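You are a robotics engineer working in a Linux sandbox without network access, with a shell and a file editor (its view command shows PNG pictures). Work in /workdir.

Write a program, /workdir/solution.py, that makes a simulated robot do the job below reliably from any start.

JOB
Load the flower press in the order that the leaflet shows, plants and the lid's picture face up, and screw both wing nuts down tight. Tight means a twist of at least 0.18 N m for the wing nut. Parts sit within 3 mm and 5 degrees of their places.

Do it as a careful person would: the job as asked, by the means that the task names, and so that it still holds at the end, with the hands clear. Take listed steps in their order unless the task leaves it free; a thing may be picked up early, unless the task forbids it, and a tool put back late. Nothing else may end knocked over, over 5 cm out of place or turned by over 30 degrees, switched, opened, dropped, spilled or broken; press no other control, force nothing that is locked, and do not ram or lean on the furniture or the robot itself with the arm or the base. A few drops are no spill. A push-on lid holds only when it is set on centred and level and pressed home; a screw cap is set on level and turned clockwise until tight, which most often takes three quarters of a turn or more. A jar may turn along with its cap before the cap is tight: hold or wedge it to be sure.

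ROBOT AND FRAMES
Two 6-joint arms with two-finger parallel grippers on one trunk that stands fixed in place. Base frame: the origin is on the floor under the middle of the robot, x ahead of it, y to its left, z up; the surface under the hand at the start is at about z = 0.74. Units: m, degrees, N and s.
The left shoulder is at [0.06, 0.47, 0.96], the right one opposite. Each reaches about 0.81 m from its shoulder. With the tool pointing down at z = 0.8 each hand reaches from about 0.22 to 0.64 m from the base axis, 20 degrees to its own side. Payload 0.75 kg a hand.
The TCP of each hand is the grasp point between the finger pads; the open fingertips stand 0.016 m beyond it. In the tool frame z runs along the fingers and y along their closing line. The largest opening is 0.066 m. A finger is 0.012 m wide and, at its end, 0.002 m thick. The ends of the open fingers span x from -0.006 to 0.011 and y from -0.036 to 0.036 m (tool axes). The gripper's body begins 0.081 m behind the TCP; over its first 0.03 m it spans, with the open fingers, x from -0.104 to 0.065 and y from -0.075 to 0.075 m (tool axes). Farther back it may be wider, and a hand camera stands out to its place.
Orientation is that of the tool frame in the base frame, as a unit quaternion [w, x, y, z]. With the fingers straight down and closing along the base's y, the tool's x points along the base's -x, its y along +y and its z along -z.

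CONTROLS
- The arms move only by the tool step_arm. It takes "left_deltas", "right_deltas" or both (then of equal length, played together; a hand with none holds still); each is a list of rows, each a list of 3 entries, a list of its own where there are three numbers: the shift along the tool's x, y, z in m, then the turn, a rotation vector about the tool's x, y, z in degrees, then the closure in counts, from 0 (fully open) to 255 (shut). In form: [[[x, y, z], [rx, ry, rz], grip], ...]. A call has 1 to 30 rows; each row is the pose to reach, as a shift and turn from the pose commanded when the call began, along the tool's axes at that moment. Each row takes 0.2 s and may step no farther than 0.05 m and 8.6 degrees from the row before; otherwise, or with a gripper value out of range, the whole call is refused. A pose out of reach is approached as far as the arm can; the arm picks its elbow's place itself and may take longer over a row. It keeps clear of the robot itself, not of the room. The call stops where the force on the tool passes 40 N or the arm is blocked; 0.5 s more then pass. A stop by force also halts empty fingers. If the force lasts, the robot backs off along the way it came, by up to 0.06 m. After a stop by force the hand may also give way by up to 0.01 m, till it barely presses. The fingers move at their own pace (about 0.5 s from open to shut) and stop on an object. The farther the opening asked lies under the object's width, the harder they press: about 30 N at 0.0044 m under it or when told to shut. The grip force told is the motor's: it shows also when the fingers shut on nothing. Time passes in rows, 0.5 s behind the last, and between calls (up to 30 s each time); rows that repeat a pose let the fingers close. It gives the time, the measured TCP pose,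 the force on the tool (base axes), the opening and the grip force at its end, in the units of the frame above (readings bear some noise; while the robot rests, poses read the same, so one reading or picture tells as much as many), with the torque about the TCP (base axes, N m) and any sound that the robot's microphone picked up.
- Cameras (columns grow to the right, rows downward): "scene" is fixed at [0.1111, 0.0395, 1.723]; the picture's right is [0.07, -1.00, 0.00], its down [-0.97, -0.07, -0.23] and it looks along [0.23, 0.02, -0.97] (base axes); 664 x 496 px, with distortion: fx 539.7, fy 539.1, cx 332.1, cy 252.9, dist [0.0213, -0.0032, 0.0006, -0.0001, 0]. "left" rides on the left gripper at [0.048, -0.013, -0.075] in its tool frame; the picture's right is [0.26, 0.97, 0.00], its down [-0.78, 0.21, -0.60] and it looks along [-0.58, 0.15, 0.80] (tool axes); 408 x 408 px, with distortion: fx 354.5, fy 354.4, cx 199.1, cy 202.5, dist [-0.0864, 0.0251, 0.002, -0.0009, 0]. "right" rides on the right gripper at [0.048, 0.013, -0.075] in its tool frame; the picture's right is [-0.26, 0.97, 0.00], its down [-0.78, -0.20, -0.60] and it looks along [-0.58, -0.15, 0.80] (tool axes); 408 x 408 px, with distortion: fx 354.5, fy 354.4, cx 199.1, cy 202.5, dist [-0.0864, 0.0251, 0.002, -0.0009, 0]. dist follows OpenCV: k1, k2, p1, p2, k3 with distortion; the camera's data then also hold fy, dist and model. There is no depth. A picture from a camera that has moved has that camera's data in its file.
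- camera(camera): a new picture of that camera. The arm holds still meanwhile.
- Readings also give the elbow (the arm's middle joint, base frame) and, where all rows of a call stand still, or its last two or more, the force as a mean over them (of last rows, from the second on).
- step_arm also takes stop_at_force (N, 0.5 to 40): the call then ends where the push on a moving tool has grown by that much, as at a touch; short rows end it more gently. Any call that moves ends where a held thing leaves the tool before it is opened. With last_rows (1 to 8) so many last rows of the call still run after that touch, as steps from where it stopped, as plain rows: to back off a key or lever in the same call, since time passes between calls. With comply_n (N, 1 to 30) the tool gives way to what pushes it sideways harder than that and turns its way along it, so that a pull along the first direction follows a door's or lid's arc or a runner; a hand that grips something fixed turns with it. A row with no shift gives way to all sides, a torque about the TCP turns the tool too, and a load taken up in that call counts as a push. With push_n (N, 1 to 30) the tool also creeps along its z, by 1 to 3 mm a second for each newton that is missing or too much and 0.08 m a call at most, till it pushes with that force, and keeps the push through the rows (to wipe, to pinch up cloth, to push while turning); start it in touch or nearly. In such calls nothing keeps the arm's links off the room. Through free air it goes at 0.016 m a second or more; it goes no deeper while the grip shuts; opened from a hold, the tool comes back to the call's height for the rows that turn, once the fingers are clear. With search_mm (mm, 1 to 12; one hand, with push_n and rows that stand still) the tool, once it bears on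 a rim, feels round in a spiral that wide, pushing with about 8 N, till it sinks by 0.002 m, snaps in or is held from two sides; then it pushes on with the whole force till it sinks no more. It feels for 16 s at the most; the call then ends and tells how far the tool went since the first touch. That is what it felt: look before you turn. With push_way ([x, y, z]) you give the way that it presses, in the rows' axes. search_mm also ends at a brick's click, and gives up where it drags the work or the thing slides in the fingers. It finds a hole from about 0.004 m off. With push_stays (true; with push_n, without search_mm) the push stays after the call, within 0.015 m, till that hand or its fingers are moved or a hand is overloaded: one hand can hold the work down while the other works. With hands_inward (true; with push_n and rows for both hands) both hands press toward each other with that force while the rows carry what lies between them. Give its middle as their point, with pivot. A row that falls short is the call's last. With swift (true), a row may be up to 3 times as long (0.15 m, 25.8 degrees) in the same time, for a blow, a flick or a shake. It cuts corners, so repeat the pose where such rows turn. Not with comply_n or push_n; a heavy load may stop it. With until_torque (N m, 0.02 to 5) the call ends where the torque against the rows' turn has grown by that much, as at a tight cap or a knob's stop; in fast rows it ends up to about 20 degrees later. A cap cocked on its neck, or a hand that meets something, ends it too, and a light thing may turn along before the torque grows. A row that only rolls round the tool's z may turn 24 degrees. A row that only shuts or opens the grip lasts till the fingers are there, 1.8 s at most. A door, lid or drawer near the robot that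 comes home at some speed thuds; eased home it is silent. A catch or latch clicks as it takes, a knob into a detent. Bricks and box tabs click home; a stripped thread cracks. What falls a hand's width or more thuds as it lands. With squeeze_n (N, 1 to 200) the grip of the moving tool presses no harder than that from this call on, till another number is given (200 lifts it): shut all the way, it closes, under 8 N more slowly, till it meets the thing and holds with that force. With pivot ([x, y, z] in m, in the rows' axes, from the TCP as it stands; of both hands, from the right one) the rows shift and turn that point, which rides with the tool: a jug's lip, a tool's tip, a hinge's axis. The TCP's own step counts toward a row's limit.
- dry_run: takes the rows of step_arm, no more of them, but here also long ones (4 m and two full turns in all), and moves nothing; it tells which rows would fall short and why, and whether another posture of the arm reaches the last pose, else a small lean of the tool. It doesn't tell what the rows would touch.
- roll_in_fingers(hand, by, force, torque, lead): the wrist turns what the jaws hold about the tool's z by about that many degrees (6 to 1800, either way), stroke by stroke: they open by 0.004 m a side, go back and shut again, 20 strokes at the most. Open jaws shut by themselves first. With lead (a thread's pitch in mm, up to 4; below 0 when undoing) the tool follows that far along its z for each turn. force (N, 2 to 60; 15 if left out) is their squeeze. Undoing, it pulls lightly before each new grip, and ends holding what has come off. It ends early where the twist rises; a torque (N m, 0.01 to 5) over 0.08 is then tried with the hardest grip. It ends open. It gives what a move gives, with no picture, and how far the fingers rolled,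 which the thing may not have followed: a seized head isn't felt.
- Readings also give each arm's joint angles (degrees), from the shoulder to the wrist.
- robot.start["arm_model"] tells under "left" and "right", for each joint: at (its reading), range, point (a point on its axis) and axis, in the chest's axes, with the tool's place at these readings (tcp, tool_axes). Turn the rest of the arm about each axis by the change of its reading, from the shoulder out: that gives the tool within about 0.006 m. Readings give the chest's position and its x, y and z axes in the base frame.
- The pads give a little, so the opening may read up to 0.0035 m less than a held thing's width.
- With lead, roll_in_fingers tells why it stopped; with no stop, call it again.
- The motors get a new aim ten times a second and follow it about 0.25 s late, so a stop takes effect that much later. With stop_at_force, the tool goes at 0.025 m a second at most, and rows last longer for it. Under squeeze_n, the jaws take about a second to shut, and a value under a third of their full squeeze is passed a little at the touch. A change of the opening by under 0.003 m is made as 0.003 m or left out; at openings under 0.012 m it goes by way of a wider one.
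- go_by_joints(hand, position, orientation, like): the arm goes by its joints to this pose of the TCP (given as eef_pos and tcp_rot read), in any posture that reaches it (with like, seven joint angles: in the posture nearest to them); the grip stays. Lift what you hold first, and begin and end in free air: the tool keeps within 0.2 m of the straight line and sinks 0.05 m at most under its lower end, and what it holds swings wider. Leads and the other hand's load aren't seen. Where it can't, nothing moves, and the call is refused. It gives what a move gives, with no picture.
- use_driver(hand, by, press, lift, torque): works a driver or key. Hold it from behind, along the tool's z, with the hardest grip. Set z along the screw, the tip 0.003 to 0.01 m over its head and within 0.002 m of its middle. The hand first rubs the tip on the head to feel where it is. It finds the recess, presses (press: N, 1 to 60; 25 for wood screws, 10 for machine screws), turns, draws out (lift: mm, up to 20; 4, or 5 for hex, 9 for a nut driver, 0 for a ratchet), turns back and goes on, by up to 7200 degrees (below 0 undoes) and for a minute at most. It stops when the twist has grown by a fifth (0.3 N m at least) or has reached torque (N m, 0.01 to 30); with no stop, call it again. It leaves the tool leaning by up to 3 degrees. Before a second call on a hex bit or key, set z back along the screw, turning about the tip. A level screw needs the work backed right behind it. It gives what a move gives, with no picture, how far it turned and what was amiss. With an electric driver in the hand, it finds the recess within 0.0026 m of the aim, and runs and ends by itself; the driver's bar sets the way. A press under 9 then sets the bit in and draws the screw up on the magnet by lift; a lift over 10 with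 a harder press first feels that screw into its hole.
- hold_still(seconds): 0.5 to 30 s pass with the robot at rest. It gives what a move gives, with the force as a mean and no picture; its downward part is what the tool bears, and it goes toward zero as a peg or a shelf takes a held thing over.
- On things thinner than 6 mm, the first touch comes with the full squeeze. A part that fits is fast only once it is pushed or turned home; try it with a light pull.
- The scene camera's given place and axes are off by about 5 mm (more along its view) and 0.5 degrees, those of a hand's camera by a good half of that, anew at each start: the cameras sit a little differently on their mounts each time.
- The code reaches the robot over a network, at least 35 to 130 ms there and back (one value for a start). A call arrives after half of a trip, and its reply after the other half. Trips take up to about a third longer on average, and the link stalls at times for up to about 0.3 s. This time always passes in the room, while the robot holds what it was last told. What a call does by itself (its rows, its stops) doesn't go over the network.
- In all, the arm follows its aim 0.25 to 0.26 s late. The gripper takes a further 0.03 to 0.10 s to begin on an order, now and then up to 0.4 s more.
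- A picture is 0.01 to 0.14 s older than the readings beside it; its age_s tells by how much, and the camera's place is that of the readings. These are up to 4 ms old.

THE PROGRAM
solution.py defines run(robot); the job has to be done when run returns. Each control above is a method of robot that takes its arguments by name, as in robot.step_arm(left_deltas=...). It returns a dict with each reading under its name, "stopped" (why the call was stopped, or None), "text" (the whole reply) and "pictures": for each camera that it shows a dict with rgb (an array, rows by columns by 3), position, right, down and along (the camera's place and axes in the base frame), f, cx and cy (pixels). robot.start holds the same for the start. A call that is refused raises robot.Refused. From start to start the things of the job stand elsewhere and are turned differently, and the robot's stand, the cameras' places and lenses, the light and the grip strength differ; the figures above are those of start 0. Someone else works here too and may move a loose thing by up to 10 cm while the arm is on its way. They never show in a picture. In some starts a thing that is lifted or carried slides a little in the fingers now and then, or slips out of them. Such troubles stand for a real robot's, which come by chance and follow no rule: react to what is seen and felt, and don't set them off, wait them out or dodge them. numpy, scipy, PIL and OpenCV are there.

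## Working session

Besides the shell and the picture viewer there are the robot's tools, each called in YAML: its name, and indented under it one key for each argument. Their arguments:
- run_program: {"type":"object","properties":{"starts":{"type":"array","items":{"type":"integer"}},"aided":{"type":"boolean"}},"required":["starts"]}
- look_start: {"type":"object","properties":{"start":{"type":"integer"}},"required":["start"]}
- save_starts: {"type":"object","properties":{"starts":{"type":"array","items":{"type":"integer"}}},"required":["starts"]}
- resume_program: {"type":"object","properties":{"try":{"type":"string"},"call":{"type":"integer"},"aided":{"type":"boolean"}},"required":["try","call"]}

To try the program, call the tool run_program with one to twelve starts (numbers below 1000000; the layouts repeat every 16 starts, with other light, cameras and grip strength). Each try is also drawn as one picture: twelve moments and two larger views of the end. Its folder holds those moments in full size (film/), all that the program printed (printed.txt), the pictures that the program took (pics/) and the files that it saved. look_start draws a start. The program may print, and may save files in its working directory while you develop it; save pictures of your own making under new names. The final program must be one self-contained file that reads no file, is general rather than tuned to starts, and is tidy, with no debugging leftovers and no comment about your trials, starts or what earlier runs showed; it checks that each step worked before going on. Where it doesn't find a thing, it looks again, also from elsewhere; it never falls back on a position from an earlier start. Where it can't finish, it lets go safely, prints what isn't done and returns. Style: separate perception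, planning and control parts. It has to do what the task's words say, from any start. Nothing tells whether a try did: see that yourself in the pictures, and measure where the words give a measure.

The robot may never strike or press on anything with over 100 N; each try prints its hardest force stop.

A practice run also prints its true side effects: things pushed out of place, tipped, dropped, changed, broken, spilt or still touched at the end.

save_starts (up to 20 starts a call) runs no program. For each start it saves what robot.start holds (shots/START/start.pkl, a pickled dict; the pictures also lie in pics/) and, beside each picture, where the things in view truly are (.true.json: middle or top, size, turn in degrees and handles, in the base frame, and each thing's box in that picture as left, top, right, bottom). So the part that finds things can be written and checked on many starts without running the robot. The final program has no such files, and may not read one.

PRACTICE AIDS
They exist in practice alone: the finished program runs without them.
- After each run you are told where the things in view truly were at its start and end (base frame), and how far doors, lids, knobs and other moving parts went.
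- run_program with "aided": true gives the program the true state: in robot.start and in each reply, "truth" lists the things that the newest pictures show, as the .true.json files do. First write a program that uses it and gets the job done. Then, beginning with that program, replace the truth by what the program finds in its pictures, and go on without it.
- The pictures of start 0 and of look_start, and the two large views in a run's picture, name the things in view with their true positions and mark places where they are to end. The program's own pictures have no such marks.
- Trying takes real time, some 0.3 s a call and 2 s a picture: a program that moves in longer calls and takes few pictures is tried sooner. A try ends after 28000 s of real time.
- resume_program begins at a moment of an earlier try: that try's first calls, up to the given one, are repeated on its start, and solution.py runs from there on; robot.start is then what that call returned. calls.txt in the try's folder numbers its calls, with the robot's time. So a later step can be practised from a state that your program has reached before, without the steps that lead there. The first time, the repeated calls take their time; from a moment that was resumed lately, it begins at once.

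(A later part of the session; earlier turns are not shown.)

```bash
cd /workdir; wc -l src/*; cat src/00_head.py src/10_shapes.py
```

```text
   209 src/00_head.py
   268 src/10_shapes.py
   367 src/20_belief.py
   198 src/30_find.py
   290 src/40_scene.py
   138 src/50_plan.py
    93 src/55_plan_plates.py
   235 src/57_plan_nuts.py
   196 src/70_control.py
   194 src/80_skills.py
   272 src/90_job.py
  2460 total
"""Load the flower press as its leaflet shows and screw both wing nuts tight.

Parts of this file: geometry, the known shapes, perception, planning, control, and the job itself.
Lengths are in metres and angles in radians, unless a name or a comment says otherwise.
"""
import copy
import heapq
import itertools

import cv2
import numpy as np
from scipy.spatial import ConvexHull
from scipy.spatial.transform import Rotation

MM = 0.001
DEG = np.pi / 180
SIDES = ("left", "right")
OTHER = {"left": "right", "right": "left"}
UP = np.array([0.0, 0.0, 1.0])


class Trouble(Exception):
    """A step did not work out."""


class Stopped(Trouble):
    """A move was ended early by the robot."""


# ======================================================================================================
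# Geometry: a pose is a 4 x 4 matrix; a twist is a shift and a turn about the pose's own origin
# ======================================================================================================

def unit(v):
    return v / (np.linalg.norm(v, axis=-1, keepdims=True) + 1e-12)


def rotation(v):
    """Rotation matrix of a rotation vector."""
    x, y, z = v
    angle = (x * x + y * y + z * z) ** 0.5 + 1e-12
    k = np.array([[0, -z, y], [z, 0, -x], [-y, x, 0]]) / angle
    return np.eye(3) + np.sin(angle) * k + (1 - np.cos(angle)) * k @ k


def rotation_vector(matrix):
    return Rotation.from_matrix(matrix).as_rotvec()


def frame(axes=None, origin=(0, 0, 0)):
    pose = np.eye(4)
    if axes is not None:
        pose[:3, :3] = axes
    pose[:3, 3] = origin
    return pose


def shift(x=0.0, y=0.0, z=0.0):
    return frame(origin=(x, y, z))


def turn(x=0.0, y=0.0, z=0.0):
    return frame(rotation((x, y, z)))


def inverse(pose):
    return frame(pose[:3, :3].T, -pose[:3, :3].T @ pose[:3, 3])


def apply(pose, points):
    return np.asarray(points) @ pose[:3, :3].T + pose[:3, 3]


def nudged(pose, twist):
    return frame(rotation(twist[3:]) @ pose[:3, :3], pose[:3, 3] + twist[:3])


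def twist_to(goal, pose):
    return np.r_[goal[:3, 3] - pose[:3, 3], rotation_vector(goal[:3, :3] @ pose[:3, :3].T)]


def twists_from(pose, poses):
    return np.c_[poses[:, :3, 3] - pose[:3, 3], Rotation.from_matrix(poses[:, :3, :3] @ pose[:3, :3].T).as_rotvec()]


def raised(pose, height):
    return shift(z=height) @ pose


def heading(pose):
    return np.arctan2(pose[1, 0], pose[0, 0])


def slant(pose):
    return np.arccos(np.clip(pose[2, 2], -1, 1))


def wrapped(angle, period=2 * np.pi):
    return (angle + period / 2) % period - period / 2


def angle_about(axis, start, end):
    """The turn about a unit axis that brings one direction nearest to another."""
    return np.arctan2(axis @ np.cross(start, end), start @ end - (axis @ start) * (axis @ end))


def squared_up(matrix):
    u, _, vt = np.linalg.svd(matrix)
    return u @ vt


def spread(lengths, angles):
    """Standard deviations of a twist, from millimetres and degrees."""
    return np.r_[np.broadcast_to(lengths, 3) * MM, np.broadcast_to(angles, 3) * DEG]


DOWN = turn(y=np.pi)


class Kinematics:
    """One arm as its motors read it: waist, shoulder, elbow, forearm roll, wrist pitch, wrist roll."""

    JOINTS = [0, 1, 3, 4, 5, 6]

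    def __init__(self, model, chest):
        self.zero = np.radians(model["at"])[self.JOINTS]
        self.limits = np.radians(model["range"])[self.JOINTS].T + [[3 * DEG], [-3 * DEG]]
        self.axes = unit(np.array(model["axis"])[self.JOINTS])
        self.points = np.array(model["point"])[self.JOINTS] + chest
        self.tool = frame(squared_up(np.transpose(model["tool_axes"])), np.add(model["tcp"], chest))
        self.shoulder, elbow, wrist = self.points[[1, 2, 4]]
        self.upper, self.fore = np.linalg.norm(elbow - self.shoulder), np.linalg.norm(wrist - elbow)
        self.wrist_in_tool = apply(inverse(self.tool), wrist)
        self.big_zero = self.zero[:3] - self._big_joints(wrist)

    def chain(self, q):
        """The tool's pose, and a point on each joint's axis with that axis."""
        axes, origin = np.eye(3), np.zeros(3)
        points, directions = [], []
        for axis, point, angle in zip(self.axes, self.points, q - self.zero):
            points.append(axes @ point + origin)
            directions.append(axes @ axis)
            axes = axes @ rotation(axis * angle)
            origin = points[-1] - axes @ point
        return frame(axes, origin) @ self.tool, np.array(points), np.array(directions)

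    def forward(self, q):
        return self.chain(q)[0]

    def jacobian(self, q):
        tool, points, axes = self.chain(q)
        return np.c_[np.cross(axes, tool[:3, 3] - points), axes].T

    def refined(self, q, tool):
        """Joint angles that agree both with rounded angles and with a rounded tool pose."""
        weight = 1 / spread(0.05, 0.05)
        jacobian = self.jacobian(q) * weight[:, None]
        miss = twist_to(tool, self.forward(q)) * weight
        return q + np.linalg.solve(jacobian.T @ jacobian + np.eye(6) / (0.05 * DEG) ** 2, jacobian.T @ miss)

    def read(self, reply, side):
        w, x, y, z = reply[side + "_tcp_rot"]
        tool = frame(Rotation.from_quat([x, y, z, w]).as_matrix(), reply[side + "_eef_pos"])
        return self.refined(np.radians(reply[side + "_joint angles"])[self.JOINTS], tool)

    def load(self, q):
        """Rough torque of the arm's own weight on each joint, in N m."""
        tool, points, axes = self.chain(q)
        centres = np.array([(points[1] + points[2]) / 2, points[3], apply(tool, (-0.01, 0, -0.11))])
        weights = np.array([[0, 0, 0], [8, 7, 8], [0, 7, 8], [0, 0, 8], [0, 0, 8], [0, 0, 8]])
        levers = weights @ centres - weights.sum(1)[:, None] * points
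        return axes[:, 1] * levers[:, 0] - axes[:, 0] * levers[:, 1]

    def stretch(self, tool):
        return np.linalg.norm(apply(tool, self.wrist_in_tool) - self.shoulder) / (self.upper + self.fore)

    def _big_joints(self, wrist):
        x, y, z = wrist - self.shoulder
        cosine = (x * x + y * y + z * z - self.upper ** 2 - self.fore ** 2) / (2 * self.upper * self.fore)
        bend = np.arccos(np.clip(cosine, -1, 1))
        lean = np.arctan2(np.hypot(x, y), z) - np.arctan2(self.fore * np.sin(bend),
                                                          self.upper + self.fore * np.cos(bend))
        return np.array([self.axes[0, 2] * np.arctan2(y, x), lean, bend])

    def posture(self, tool):
        """Joint angles for a tool pose, elbow up and wrist bent down; limits are not looked at."""
        q = self.zero.copy()
        q[:3] = self.big_zero + self._big_joints(apply(tool, self.wrist_in_tool))
        rest = tool[:3, :3] @ self.tool[:3, :3].T
        for axis, angle in zip(self.axes[:3], q - self.zero):
            rest = rotation(-axis * angle) @ rest
        roll, pitch, spin = self.axes[3:]
        bend = angle_about(pitch, roll, spin)
        by_pitch = np.sign(bend) * np.arccos(np.clip(roll @ rest @ spin, -1, 1)) - bend
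        by_roll = angle_about(roll, rotation(pitch * by_pitch) @ spin, rest @ spin)
        rest = rotation(-pitch * by_pitch) @ rotation(-roll * by_roll) @ rest
        q[3:] = wrapped(q[3:] + [by_roll, by_pitch, angle_about(spin, pitch, rest @ pitch)])
        return q

    def strain(self, q):
        """How awkward a posture is: a nearly straight arm is unsteady, and a wrist near its limits is short of room."""
        return (35 * DEG / (q[2] - self.big_zero[2])) ** 2 + (20 * DEG / q[4]) ** 2 + (q[5] / (150 * DEG)) ** 4

    def comfortable(self, q, margin=0.0):
        """Whether a posture keeps clear of the joints' limits, of full stretch and of a straight wrist."""
        room = margin * DEG * np.array([2, 2, 5, 5, 5, 8])
        inside = np.all(q > self.limits[0] + room) and np.all(q < self.limits[1] - room)
        bent = q[2] - self.big_zero[2] > 16 * DEG + room[2] and q[4] > 12 * DEG + room[4]
        return bool(inside and bent and abs(q[3]) < 125 * DEG - room[3])


# ======================================================================================================
# Shapes of the things and of the robot
# ======================================================================================================

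WORK_MIDDLE = np.array([0.45, 0.1])
TABLE_Z = 0.740
BOARD_Z = 0.746
REST_Z = 0.755
BASE_Z = 0.758
BOLT_Z = 0.792
HOLES = np.array([[-0.076, 0, 0], [0.076, 0, 0]])
HOLE_RADIUS = 0.0035
PLATE_LENGTH, PLATE_WIDTH = 0.180, 0.056
OPEN_GAP = 0.0661
FINGERTIP = np.array([0.0038, 0, 0.016])


class Solid:
    """A convex body, given by its corners."""

    def __init__(self, corners):
        self.corners = np.array(corners, float)
        faces = np.unique(ConvexHull(self.corners).equations.round(5), axis=0)
        self.normals, self.offsets = faces[:, :3], faces[:, 3]
        start, end = np.transpose(list(itertools.combinations(self.corners, 2)), (1, 0, 2))
        long = np.linalg.norm(end - start, axis=1) > 0.04
        self.skin = np.vstack([self.corners] + [(start + share * (end - start))[long] for share in (0.25, 0.5, 0.75)])

    def distance(self, points):
        return (points @ self.normals.T + self.offsets).max(-1)

    def hides(self, eye, points, margin):
        rate = (points - eye) @ self.normals.T
        meets = (margin - self.normals @ eye - self.offsets) / np.where(rate == 0, 1e-12, rate)
        enters, leaves = np.where(rate < 0, meets, 0).max(1), np.where(rate >= 0, meets, 1).min(1)
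        return (enters > 0) & (enters < leaves)


def box(x, y, z):
    return Solid(list(itertools.product(x, y, z)))


def ring(radius, count, z=0.0):
    angles = np.arange(count) * 2 * np.pi / count
    return np.c_[radius * np.cos(angles), radius * np.sin(angles), np.full(count, z)]


def between(start, end, fractions):
    return np.asarray(start) + np.outer(fractions, np.subtract(end, start))


class Slab:
    """A flat oblong. Its origin is the middle of its top face, with x along its length."""

    SWELL = 0.1  # by so many pixels its edges are seen too far out

    def __init__(self, length, width, thickness, holes=False, corner=0.003, side_share=0.0):
        self.length, self.width, self.thickness, self.side_share = length, width, thickness, side_share
        self.solids = [box((-length / 2, length / 2), (-width / 2, width / 2), (-thickness, 0))]
        points, normals = [], []
        for normal, out, run in zip(ring(1, 4), [length / 2, width / 2] * 2, [width / 2, length / 2] * 2):
            steps = np.linspace(corner - run, run - corner, int(2 * run / max(0.004, corner / 2)))
            points.append(out * normal + np.outer(steps, np.cross(UP, normal)))
            normals.append(np.tile(normal, (len(steps), 1)))
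        for hole in HOLES if holes else ():
            points.append(hole + ring(HOLE_RADIUS, 12))
            normals.append(-ring(1, 12))
        self.edge = np.concatenate([np.full(len(p), i) for i, p in enumerate(points)])
        self.points, self.normals = np.vstack(points), np.vstack(normals)
        self.border = (self.points - min(0.004, width / 8) * self.normals)[self.edge < 4]
        self.rim = np.vstack([self.points[self.edge < 4][::2], self.solids[0].corners])

    def outline(self, eye, reach):
        """Points, tangents and edge numbers of the top face, with the face on the tangents' left.

        A thin side face moves the edge that is seen down by side_share of it; with None, such edges are left
        out. So are holes, while the search for edges reaches farther (reach, as an angle) than their radius.
        """
        points = self.points.copy()
        facing = ((eye - points) * self.normals).sum(1) > 0
        keep = (self.edge < 4) | (reach * np.linalg.norm(eye - points, axis=1) < 0.8 * HOLE_RADIUS)
        if self.side_share is None:
            keep &= ~facing
        else:
            points[facing, 2] -= self.side_share * self.thickness
        return points[keep], np.cross(UP, self.normals[keep]), self.edge[keep]

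    @staticmethod
    def contrast(profiles, inside):
        """Edge strength: how fast the colour leaves that of the face, the first departure counting most."""
        away = np.linalg.norm(profiles - inside, axis=2)
        change = np.linalg.norm(profiles[:, 2:] - profiles[:, :-2], axis=2)
        before = np.pad(away, ((0, 0), (3, 0)), "edge")[:, :change.shape[1]]
        return change, (away[:, 2:] > away[:, :-2]) / (1 + (before / (20 + 0.2 * np.linalg.norm(inside))) ** 2)


class Block(Slab):
    """A wooden slab that is told from the dark board by its whole silhouette, whatever lies on it."""

    SWELL = -0.5

    def __init__(self, length, width, thickness):
        super().__init__(length, width, thickness, side_share=1.0)

    @staticmethod
    def contrast(profiles, inside):
        """Edge strength: the last fall of the colour's warmth."""
        level = profiles[..., 0] - profiles[..., 2]
        beyond = np.pad(level, ((0, 0), (0, 4)), "edge")[:, 6:] - level.min(1, keepdims=True)
        return level[:, :-2] - level[:, 2:], 1 / (1 + (beyond / 12) ** 2)


class Fingers:
    """The edges of the open fingers that a hand's own camera sees, in the tool frame."""

    SWELL = 0.0
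    # x, distance outside the pad and z of: the tip's two ends, the far edge's end, the outer edge's ends (mm)
    NEARER = [(9.5, 0, 19.0), (-3.6, 0, 19.7), (-7.2, 0, -25), (15.7, 10.8, -15), (7.86, 2, 16)]
    FARTHER = [(9.5, 0, 15.4), (-1.39, 0, 15.42), (-9.8, 0, -25), (15.7, 10.14, -15), (8.11, 2, 16)]

    def __init__(self, side, gap):
        points, tangents = [], []
        for sign in (-1, 1):
            corners = np.array(self.NEARER if (sign < 0) == (side == "left") else self.FARTHER) * MM
            a, b, c, d, e = (corners + [0, gap / 2, 0]) * [1, sign, 1]
            for start, end, fractions in ((a, b, np.linspace(0.25, 0.75, 8)), (b, c, np.linspace(0.06, 0.9, 16)),
                                          (d, e, np.linspace(0.2, 0.85, 14))):
                points.append(between(start, end, fractions))
                tangents.append(np.tile(sign * unit(end - start), (len(fractions), 1)))
        self.edge = np.concatenate([np.full(len(p), i) for i, p in enumerate(points)])
        self.points, self.tangents = np.vstack(points), np.vstack(tangents)
        self.border, self.solids = self.points, []

    def outline(self, eye, reach):
        return self.points, self.tangents, self.edge

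    @staticmethod
    def contrast(profiles, inside):
        """Edge strength: the first rise from black."""
        level = profiles.max(2)
        return level[:, 2:] - level[:, :-2], 15 / (15 + np.maximum.accumulate(level, 1)[:, :-2])


def redness(colours):
    """From 0 to 1: how surely colours belong to a wing nut."""
    red, green, blue = np.moveaxis(colours, -1, 0)
    return np.clip(((red - np.maximum(green, blue) - 0.6 * np.abs(green - blue)) / (red + green + 25) - 0.1) / 0.3, 0, 1)


class WingNut:
    """A wing nut. Its origin is the middle of its underside, with z along the bore and x along the wings."""

    SWELL = 0.0
    HUB = (8.0, 7.2, 12.1)  # radius at the foot and at the top, and height (mm)
    WING = [(6.5, 2), (12.8, 2.8), (18.9, 10.3), (20, 14), (18.8, 19.2), (15.5, 21), (10.8, 20.3), (5.9, 12)]
    WING_THICKNESS = 3.5
    TIPS = np.array([[-0.020, 0, 0.014], [0.020, 0, 0.014]])

    def __init__(self):
        foot, top, height = np.array(self.HUB) * MM
        wing = np.array([(x, y * self.WING_THICKNESS / 2, z) for x, z in self.WING for y in (-1, 1)]) * MM
        self.solids = [Solid(np.r_[ring(foot, 20), ring(top, 20, height)]), Solid(wing), Solid(wing * [-1, 1, 1])]
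        self.corners = np.vstack([solid.corners for solid in self.solids])
        self.border = np.array([solid.corners.mean(0) for solid in self.solids])
        self.rim, self.middle = self.corners, np.array([0, 0, 0.010])

    def outline(self, eye, reach):
        """Points, tangents and part numbers of the silhouette."""
        sight = unit(self.middle - eye)
        across = unit(np.cross(sight, np.eye(3)[np.abs(sight).argmin()]))
        points, tangents, edge = [], [], []
        for number, solid in enumerate(self.solids):
            rays = solid.corners - eye
            flat = rays @ np.c_[across, np.cross(across, sight)] / (rays @ sight)[:, None]
            loop = solid.corners[ConvexHull(flat).vertices]
            runs = np.roll(loop, -1, 0) - loop
            ends = np.cumsum(np.linalg.norm(runs, axis=1))
            marks = np.arange(0.5 * MM, ends[-1], 1.2 * MM)
            run = np.searchsorted(ends, marks)
            rim = loop[run] + runs[run] + unit(runs[run]) * (marks - ends[run])[:, None]
            free = ~hidden([(other, np.eye(4)) for other in self.solids if other is not solid], eye,
                           2 * rim - eye, 0.6 * MM)
            points.append(rim[free])
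            tangents.append(unit(runs[run])[free])
            edge.append(np.full(free.sum(), number))
        return np.vstack(points), np.vstack(tangents), np.concatenate(edge)

    @staticmethod
    def contrast(profiles, inside):
        """Edge strength: the fall of redness."""
        level = redness(profiles)
        return 60 * (level[:, :-2] - level[:, 2:]), 1.0


NUT = WingNut()
BOARD = Slab(0.4692, 0.3594, BOARD_Z - TABLE_Z, corner=0.02, side_share=None)
BASE = Block(0.200, 0.064, BASE_Z - BOARD_Z)
REST = Slab(0.120, 0.028, REST_Z - BOARD_Z)
PLATES = {"card": Slab(PLATE_LENGTH, PLATE_WIDTH, 0.004, holes=True),
          "pansy": Slab(PLATE_LENGTH, PLATE_WIDTH, 0.002, holes=True, side_share=0.35),
          "fern": Slab(PLATE_LENGTH, PLATE_WIDTH, 0.002, holes=True, side_share=0.35),
          "lid": Slab(PLATE_LENGTH, PLATE_WIDTH, 0.012, holes=True)}
LEAFLET_ORDER = ("card", "pansy", "card", "fern", "card", "lid")

# The kit, in the frame of the base's top face: x along the base, y toward the leaflet
BOARD_PLACE = shift(0, -0.050, BOARD_Z - BASE_Z)
REST_PLACES = [shift(x, y, REST_Z - BASE_Z) for x in (-0.115, 0.115) for y in (-0.175, -0.087, 0.085)]
BOLTS = [Solid(hole + np.r_[ring(0.0025, 6), ring(0.0025, 6, BOLT_Z - BASE_Z)]) for hole in HOLES]
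LEAFLET = Solid([(x, y, z + TABLE_Z - BASE_Z) for x in (-0.21, 0.21)
                 for y, z in ((0.1385, 0), (0.332, 0.265), (0.40, 0))])

# The gripper, in the tool frame; the y of a finger counts from its pad
FINGER = Solid([(x, y, z) for xs, back, z in (((-0.002, 0.0095), 0.002, 0.016), ((-0.019, 0.027), 0.027, -0.081))
                for x in xs for y in (0, back)])
PALM = [box((-0.030, 0.030), (-0.075, 0.075), (-0.111, -0.081)), box((-0.104, 0), (-0.025, 0.025), (-0.13, -0.081)),
        box((0.03, 0.07), (-0.035, 0.035), (-0.115, -0.068)), box((-0.05, 0.05), (-0.04, 0.04), (-0.23, -0.11))]
LINK = box((-0.055, 0.055), (-0.05, 0.05), (-0.03, 0.33))
TRUNK = [(solid, np.eye(4)) for solid in [box((-0.3, 0.18), (-0.7, 0.7), (0.6, 0.835))]
         + [box((-0.1, 0.2), (y - 0.11, y + 0.11), (0.6, 0.955)) for y in (-0.47, 0.47)]]
CAMERA_MOUNTS = {"left": frame(rotation((-0.54367, -0.4187, 1.26389)), (0.0483, -0.0126, -0.0748)),
                 "right": frame(rotation((-0.44817, -0.58213, 1.75979)), (0.0481, 0.0127, -0.0749))}


def gripper_parts(tool, gap):
    """The solids of a gripper, each with its pose."""
    finger = shift(y=gap / 2)
    return [(FINGER, tool @ finger), (FINGER, tool @ np.diag([1, -1, 1, 1]) @ finger)] + [(s, tool) for s in PALM]


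def link_parts(kinematics, q):
    """The solids of the upper arm and the forearm, each with its pose."""
    _, points, axes = kinematics.chain(q)
    parts = []
    for start, end in (points[[1, 2]], points[[2, 4]]):
        along = unit(end - start)
        parts.append((LINK, frame(np.c_[np.cross(axes[1], along), axes[1], along], start)))
    return parts


def hidden(parts, eye, points, margin=MM):
    """Which points the parts hide from an eye."""
    behind = np.zeros(len(points), bool)
    for solid, pose in parts:
        back = inverse(pose)
        behind |= solid.hides(apply(back, eye), apply(back, points), margin)
    return behind


def floor(slabs, points, margin=0.0):
    """The height of what lies under each point, of slabs with their poses that are taken as larger by a margin."""
    heights = np.full(len(points), TABLE_Z)
    for shape, pose in slabs:
        local = apply(inverse(pose), points)
        over = np.all(np.abs(local[:, :2]) < np.array([shape.length, shape.width]) / 2 + margin, 1)
        heights = np.where(over, np.maximum(heights, points[:, 2] - local[:, 2] / pose[2, 2]), heights)
    return heights


def skin(parts):
    """Points spread over the parts."""
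    return np.vstack([apply(pose, solid.skin) for solid, pose in parts])


def clearance(parts, points):
    """How near the points come to the parts; less than zero inside them."""
    return min((solid.distance(apply(inverse(pose), points)).min() for solid, pose in parts), default=1.0)
```

```bash
cd /workdir; cat src/20_belief.py
```

```text
# ======================================================================================================
# Perception I: what is believed about cameras, hands and things, and how pictures correct it
# ======================================================================================================

class Belief:
    """Everything that is uncertain, as one Gaussian. Its owners keep the index of their own part."""

    def __init__(self):
        self.mean, self.covariance = np.zeros(0), np.zeros((0, 0))

    def add(self, deviations):
        count = len(deviations)
        self.mean = np.pad(self.mean, (0, count))
        self.covariance = np.pad(self.covariance, (0, count))
        index = np.arange(len(self.mean) - count, len(self.mean))
        self.loosen(index, deviations)
        return index

    def loosen(self, index, deviations, keep=1.0):
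        """Keep a share of what is known of a part, and add new doubt."""
        self.mean[index] *= keep
        self.covariance[index] *= keep
        self.covariance[:, index] *= keep
        self.covariance[index, index] += np.square(deviations)

    def sensitivity(self, items):
        """How the poses of the items move with the state: six rows for each."""
        matrix = np.zeros((6 * len(items), len(self.mean)))
        for row, item in enumerate(items):
            pose = item.pose()
            for i in item.index():
                self.mean[i] += 1e-6
                moved = item.pose()
                self.mean[i] -= 1e-6
                spin = moved[:3, :3] @ pose[:3, :3].T
                matrix[6 * row:6 * row + 6, i] = np.r_[moved[:3, 3] - pose[:3, 3], spin[[2, 0, 1], [1, 2, 0]]] / 1e-6
        return matrix

    def doubt(self, item):
        """Covariance of an item's pose."""
        matrix = self.sensitivity([item])
        return matrix @ self.covariance @ matrix.T


class Hand:
    """Where a tool truly is for what the motors read: offsets of joints and stand, and give under load."""

    STRAY = spread(0.5, 0.12)

    def __init__(self, belief, kinematics, q):
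        self.belief, self.kinematics, self.q, self.gap = belief, kinematics, q, OPEN_GAP
        self.offsets = belief.add(np.array([0.9, 0.9, 0.9, 2.8, 2.8, 2.8]) * DEG)
        self.give = belief.add(np.array([0, 0.15, 0.2, 0.6, 0.6, 0]) * DEG)
        self.stand = belief.add(spread(12, (0.3, 0.3, 0.05)))
        self.stray = belief.add(self.STRAY)

    def index(self):
        return np.r_[self.offsets, self.give, self.stand, self.stray]

    def moved_to(self, q, gap):
        """Take new readings. What the model cannot explain is forgotten as the posture changes."""
        keep = np.exp(-np.linalg.norm(q - self.q) / (40 * DEG) - 0.02)
        self.belief.loosen(self.stray, self.STRAY * np.sqrt(1 - keep ** 2), keep)
        self.q, self.gap = q, gap

    def true_joints(self, q):
        state = self.belief.mean
        return q + state[self.offsets] + state[self.give] * self.kinematics.load(q)

    def true_stand(self):
        shoulder = frame(origin=self.kinematics.shoulder)
        return nudged(shoulder, self.belief.mean[self.stand]) @ inverse(shoulder)

    def distance(self, point):
        """How far a point lies from the shoulder, seen from above."""
        return np.linalg.norm((point - apply(self.true_stand(), self.kinematics.shoulder))[:2])

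    def pose(self, q=None):
        tool = self.kinematics.forward(self.true_joints(self.q if q is None else q))
        return nudged(self.true_stand() @ tool, self.belief.mean[self.stray])

    def posture(self, tool, margin=0.0):
        """The readings at which the tool truly has this pose, or None where the arm cannot work."""
        state = self.belief.mean
        goal = inverse(self.true_stand()) @ nudged(tool, -state[self.stray])
        if self.kinematics.stretch(goal) > 0.998:
            return None
        true = self.kinematics.posture(goal)
        q = true - state[self.offsets] - state[self.give] * self.kinematics.load(true)
        return q if self.kinematics.comfortable(q, margin) else None

    def parts(self, q=None, gap=None):
        q = self.q if q is None else q
        links = [(solid, self.true_stand() @ pose) for solid, pose in link_parts(self.kinematics, self.true_joints(q))]
        return gripper_parts(self.pose(q), self.gap if gap is None else gap) + links


class Thing:
    """A camera or a body. Its pose is an uncertain twist of an anchor, in the room or on its holder."""

    def __init__(self, belief, anchor, deviations=None, holder=None, shape=None, kind=None):
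        self.belief, self.anchor, self.holder, self.shape, self.kind = belief, anchor, holder, shape, kind
        self.own = belief.add([] if deviations is None else deviations)

    def index(self):
        return np.r_[self.own, self.holder.index()] if self.holder else self.own

    def carried(self):
        return isinstance(self.holder, Hand)

    def local(self):
        return nudged(self.anchor, self.belief.mean[self.own]) if len(self.own) else self.anchor

    def pose(self):
        return self.holder.pose() @ self.local() if self.holder else self.local()

    def put(self, pose, deviations, holder=None):
        """Start afresh from a pose in the room; the deviations are along the holder's axes."""
        self.holder, self.anchor = holder, inverse(holder.pose()) @ pose if holder else pose
        self.belief.loosen(self.own, deviations, keep=0.0)

    def loosen(self, deviations):
        self.belief.loosen(self.own, deviations)

    def parts(self):
        pose = self.pose()
        return [(solid, pose) for solid in self.shape.solids]


class View:
    """A picture, with the lens model and the camera that took it."""

    def __init__(self, picture, camera):
        self.camera = camera
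        self.image = np.asarray(picture["rgb"], np.float32)
        self.focal = np.array([picture["f"], picture.get("fy", picture["f"])])
        self.centre = np.array([picture["cx"], picture["cy"]])
        self.distortion = np.array(picture.get("dist", np.zeros(5)), float)
        self.size = np.array(self.image.shape[1::-1])

    def pixels(self, points):
        """Where points in the camera's own frame are seen."""
        depth = np.maximum(points[..., 2], 1e-3)
        x, y = np.clip(points[..., 0] / depth, -1.2, 1.2), np.clip(points[..., 1] / depth, -1.2, 1.2)
        k1, k2, p1, p2, k3 = self.distortion.tolist()
        r2 = x * x + y * y
        gain = 1 + r2 * (k1 + r2 * (k2 + r2 * k3))
        return np.stack([x * gain + 2 * p1 * x * y + p2 * (r2 + 2 * x * x),
                         y * gain + 2 * p2 * x * y + p1 * (r2 + 2 * y * y)], -1) * self.focal + self.centre

    def project(self, points):
        return self.pixels(apply(inverse(self.camera.pose()), points))

    def on_level(self, pixels, z):
        """The points at height z that these pixels show."""
        lens = np.array([[self.focal[0], 0, self.centre[0]], [0, self.focal[1], self.centre[1]], [0, 0, 1]])
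        flat = cv2.undistortPoints(np.reshape(pixels, (-1, 1, 2)).astype(float), lens, self.distortion)[:, 0]
        pose = self.camera.pose()
        rays = np.c_[flat, np.ones(len(flat))] @ pose[:3, :3].T
        return pose[:3, 3] + rays * ((z - pose[2, 3]) / np.minimum(rays[:, 2], -1e-3))[:, None]

    def shows(self, pixels, border=2):
        return np.all((pixels > border) & (pixels < self.size - 1 - border), -1)

    def sample(self, pixels, image=None):
        grid = pixels.astype(np.float32).reshape(len(pixels), -1, 2)
        image = self.image if image is None else image
        values = cv2.remap(image, grid, None, cv2.INTER_LINEAR, borderMode=cv2.BORDER_REPLICATE)
        return values.reshape(pixels.shape[:-1] + image.shape[2:])


def picture_pose(picture):
    axes = np.column_stack([picture["right"], picture["down"], picture["along"]])
    return frame(squared_up(axes), picture["position"])


class Edges:
    """The outline of one thing in one view: where it is expected, and where it is found within reach (pixels)."""

    def __init__(self, view, thing, screens, reach):
        self.view, self.thing, self.reach = view, thing, reach
        camera, pose = view.camera.pose(), thing.pose()
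        to_camera = inverse(camera) @ pose
        points, tangents, edge = thing.shape.outline(inverse(to_camera)[:3, 3], reach / view.focal[0])
        pixels = view.pixels(apply(to_camera, points))
        seen = view.shows(pixels, 4) & (apply(to_camera, points)[:, 2] > 0.02)
        if seen.any():
            seen[seen] = ~hidden(screens, camera[:3, 3], apply(pose, points[seen]))
        along = unit(view.pixels(apply(to_camera, points + 1e-4 * tangents)) - pixels)[seen]
        self.points, self.edge, self.pixels = points[seen], edge[seen], pixels[seen]
        self.normals = np.c_[-along[:, 1], along[:, 0]]
        self.found = np.zeros(len(self.points), bool)
        if seen.any() and reach > 0:
            border = thing.shape.border[np.linalg.norm(thing.shape.border - self.points[:, None], axis=2).argmin(1)]
            self._search(along, np.median(view.sample(view.pixels(apply(to_camera, border))), 0))

    def _search(self, along, inside):
        steps = np.arange(-self.reach - 2, self.reach + 2.01, 0.5)
        lines = self.pixels[:, None] + steps[:, None] * self.normals[:, None]
        profiles = sum(self.view.sample(lines + side * along[:, None]) for side in (-0.8, 0, 0.8)) / 3
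        strength, liking = self.thing.shape.contrast(profiles, inside)
        steps = steps[1:-1]
        peaks = (strength > np.roll(strength, 1, 1)) & (strength >= np.roll(strength, -1, 1)) & (strength > 5)
        score = strength * liking * peaks * (np.abs(steps) <= self.reach) * np.exp(-0.7 * (steps / self.reach) ** 2)
        rows, best = np.arange(len(score)), np.clip(score.argmax(1), 1, len(steps) - 2)
        before, top, after = (strength[rows, best + i] for i in (-1, 0, 1))
        offset = steps[best] + np.clip(0.25 * (before - after) / np.minimum(before - 2 * top + after, -1e-6), -.5, .5)
        self.found = score[rows, best] > 1
        self.pixels = self.pixels + (offset[:, None] - self.thing.shape.SWELL) * self.normals

    def misses(self, camera, pose):
        expected = self.view.pixels(apply(inverse(camera) @ pose, self.points))
        return ((self.pixels - expected) * self.normals).sum(1)

    def agreeing(self):
        """Which points of the outline lie on an edge of the picture."""
        camera, pose = self.view.camera.pose(), self.thing.pose()
        distances = np.linalg.norm(apply(pose, self.points) - camera[:3, 3], axis=1)
        return self.found & (np.abs(self.misses(camera, pose)) < np.maximum(1, 0.5 * MM * self.view.focal[0] / distances))

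    def equations(self, camera, pose):
        """Normal equations for the twists of the camera and the thing.

        Blur may move a whole edge or swell a whole outline, so many points of it do not count as independent.
        """
        points = apply(pose, self.points)
        local = apply(inverse(camera), points)
        slope = self.normals * self.view.focal / local[:, 2:]
        slope = np.c_[slope, -(slope * local[:, :2]).sum(1) / local[:, 2]] @ camera[:3, :3].T
        miss = self.misses(camera, pose)
        weight = self.found / (1 + (miss / max(0.5, self.reach / 3)) ** 2) ** 2 / max(0.4, self.reach / 3) ** 2
        shared = np.c_[0.15 * (self.edge[:, None] == np.unique(self.edge)), np.full(len(miss), 0.3)]
        rows = np.c_[-slope, -np.cross(points - camera[:3, 3], slope), slope, np.cross(points - pose[:3, 3], slope), miss]
        weighted = shared * weight[:, None]
        coupling = weighted.T @ rows
        normal = rows.T @ (rows * weight[:, None])
        normal -= coupling.T @ np.linalg.solve(np.eye(shared.shape[1]) + shared.T @ weighted, coupling)
        return normal[:12, :12], normal[:12, 12]


class Fit:
    """Moves the belief until the outlines of some things lie on a picture's edges. To be kept or undone."""

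    def __init__(self, view, things, screens, reaches=(8, 5, 3, 2, 1.5), guess=None):
        self.belief = belief = view.camera.belief
        self.items, self.start = [view.camera] + things, belief.mean.copy()
        sensitivity = belief.sensitivity(self.items)
        self.gain = belief.covariance @ sensitivity.T
        self.doubt = sensitivity @ self.gain
        self.pull = np.zeros(len(self.doubt))
        if guess is not None:
            self.pull[:6] = np.linalg.solve(self.doubt[:6, :6], twist_to(guess, view.camera.pose()))
            belief.mean = self.start + self.gain @ self.pull
        for reach in reaches:
            parts = screens()
            self.edges = [Edges(view, thing, [part for owner, part in parts if owner is not thing], reach)
                          for thing in things]
            for _ in range(3):
                self._improve()
        self.agreeing = {edges.thing: edges.agreeing() for edges in self.edges}
        self.support = {thing: (agreeing.sum(), len(agreeing)) for thing, agreeing in self.agreeing.items()}

    def _improve(self):
        size = len(self.pull)
        self.information, gradient = np.zeros((size, size)), np.zeros(size)
        camera = self.items[0].pose()
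        for i, edges in enumerate(self.edges, 1):
            if edges.found.any():
                index = np.r_[0:6, 6 * i:6 * i + 6]
                normal, slope = edges.equations(camera, edges.thing.pose())
                self.information[np.ix_(index, index)] += normal
                gradient[index] += slope
        self.system = np.eye(size) + self.information @ self.doubt
        self.pull = np.linalg.solve(self.system, gradient + self.information @ self.doubt @ self.pull)
        self.belief.mean = self.start + self.gain @ self.pull

    def share(self):
        """The share of the visible outlines that was found, and the number of points found."""
        found, expected = np.sum(list(self.support.values()), 0)
        return found / max(expected, 1), found

    def verdict(self, thing):
        """Whether the picture shows a thing at its pose; None if it shows too little of it.

        The long edges of a slab would fit anywhere along them, so an end or a hole has to fit too.
        """
        if thing not in self.agreeing:
            return False
        agreeing, edge = self.agreeing[thing], self.edges[self.items.index(thing) - 1].edge
        if len(agreeing) < 15:
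            return None
        if thing.kind == "nut" or agreeing.mean() < 0.5:
            return bool(agreeing.mean() >= 0.5)
        ends = [agreeing[edge == number].mean() for number in (0, 2, 4, 5) if (edge == number).sum() > 4]
        return bool(max(ends) > 0.5) if ends else None

    def keep(self):
        change = self.gain @ np.linalg.solve(self.system, self.information) @ self.gain.T
        self.belief.covariance -= (change + change.T) / 2

    def undo(self):
        self.belief.mean = self.start


def anneal(score, poses, factor, stages, rng, population=1500):
    """Random search for the best of some poses, ever finer.

    score(poses, blur) rates a stack of poses; factor turns unit noise into twists; each stage gives the blur,
    how many poses survive it, and how widely their offspring scatter.
    """
    for blur, survivors, scatter in stages:
        rating = score(poses, blur)
        order = np.argsort(-rating)[:survivors]
        best, best_rating = poses[order[0]], rating[order[0]]
        poses = scattered(np.repeat(poses[order], population // survivors, 0), factor * scatter, rng)
        poses[0] = best
    return best, best_rating


def scattered(poses, factor, rng):
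    twists = rng.normal(size=(len(poses), 6)) @ factor.T
    poses = poses.copy()
    poses[:, :3, :3] = Rotation.from_rotvec(twists[:, 3:]).as_matrix() @ poses[:, :3, :3]
    poses[:, :3, 3] += twists[:, :3]
    return poses


def edge_field(view, blur):
    """For each pixel the direction of its colour edge, as a double-angle vector of at most unit length."""
    smooth = cv2.GaussianBlur(np.sqrt(view.image), (0, 0), 0.8)
    dx, dy = (cv2.Sobel(smooth, cv2.CV_32F, *order) / 8 for order in ((1, 0), (0, 1)))
    xx, yy, xy = (dx * dx).sum(2), (dy * dy).sum(2), (dx * dy).sum(2)
    field = np.dstack([xx - yy, 2 * xy]) / (xx + yy + 0.15)[..., None]
    return cv2.GaussianBlur(field, (0, 0), blur) * np.float32(np.hypot(1, blur / 1.5))


def edge_agreement(view, field, pixels, along):
    """How well outline points with these directions agree with an edge field, from 0 to 1 each."""
    x, y = np.moveaxis(unit(along), -1, 0)
    values = view.sample(pixels, field)
    return np.clip(values[..., 0] * (y * y - x * x) - values[..., 1] * 2 * x * y, 0, 1) * view.shows(pixels)


def search_camera(view, things, rng):
    """The camera pose, within what is believed of it, at which the things' outlines best fit the picture."""
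    camera, doubt = view.camera.pose(), view.camera.belief.doubt(view.camera)
    factor = np.linalg.cholesky(doubt + np.diag(spread(0.3, 0.1) ** 2))
    points, tangents = [], []
    for thing in things:
        pose, rim = thing.pose(), np.flatnonzero(thing.shape.edge < 4)[::3]
        points.append(apply(pose, thing.shape.points[rim]))
        tangents.append(np.cross(UP, thing.shape.normals[rim]) @ pose[:3, :3].T)
    points, tangents = np.vstack(points), np.vstack(tangents)
    near = view.shows(view.project(points), -40)
    if near.sum() < 10:
        return camera
    points, along = points[near], (view.project(points + 1e-4 * tangents) - view.project(points))[near]

    def score(poses, blur):
        pixels = view.pixels((points - poses[:, None, :3, 3]) @ poses[:, :3, :3])
        surprise = np.square(np.linalg.solve(factor, twists_from(camera, poses).T)).sum(0)
        return edge_agreement(view, edge_field(view, blur), pixels, along).sum(1) - 0.15 * surprise

    stages = ((8, 60, 0.3), (5, 30, 0.12), (3, 15, 0.05), (1.5, 5, 0.025), (1.5, 1, 0))
    return anneal(score, scattered(np.tile(camera, (4000, 1, 1)), 1.2 * factor, rng), factor, stages, rng)[0]
```

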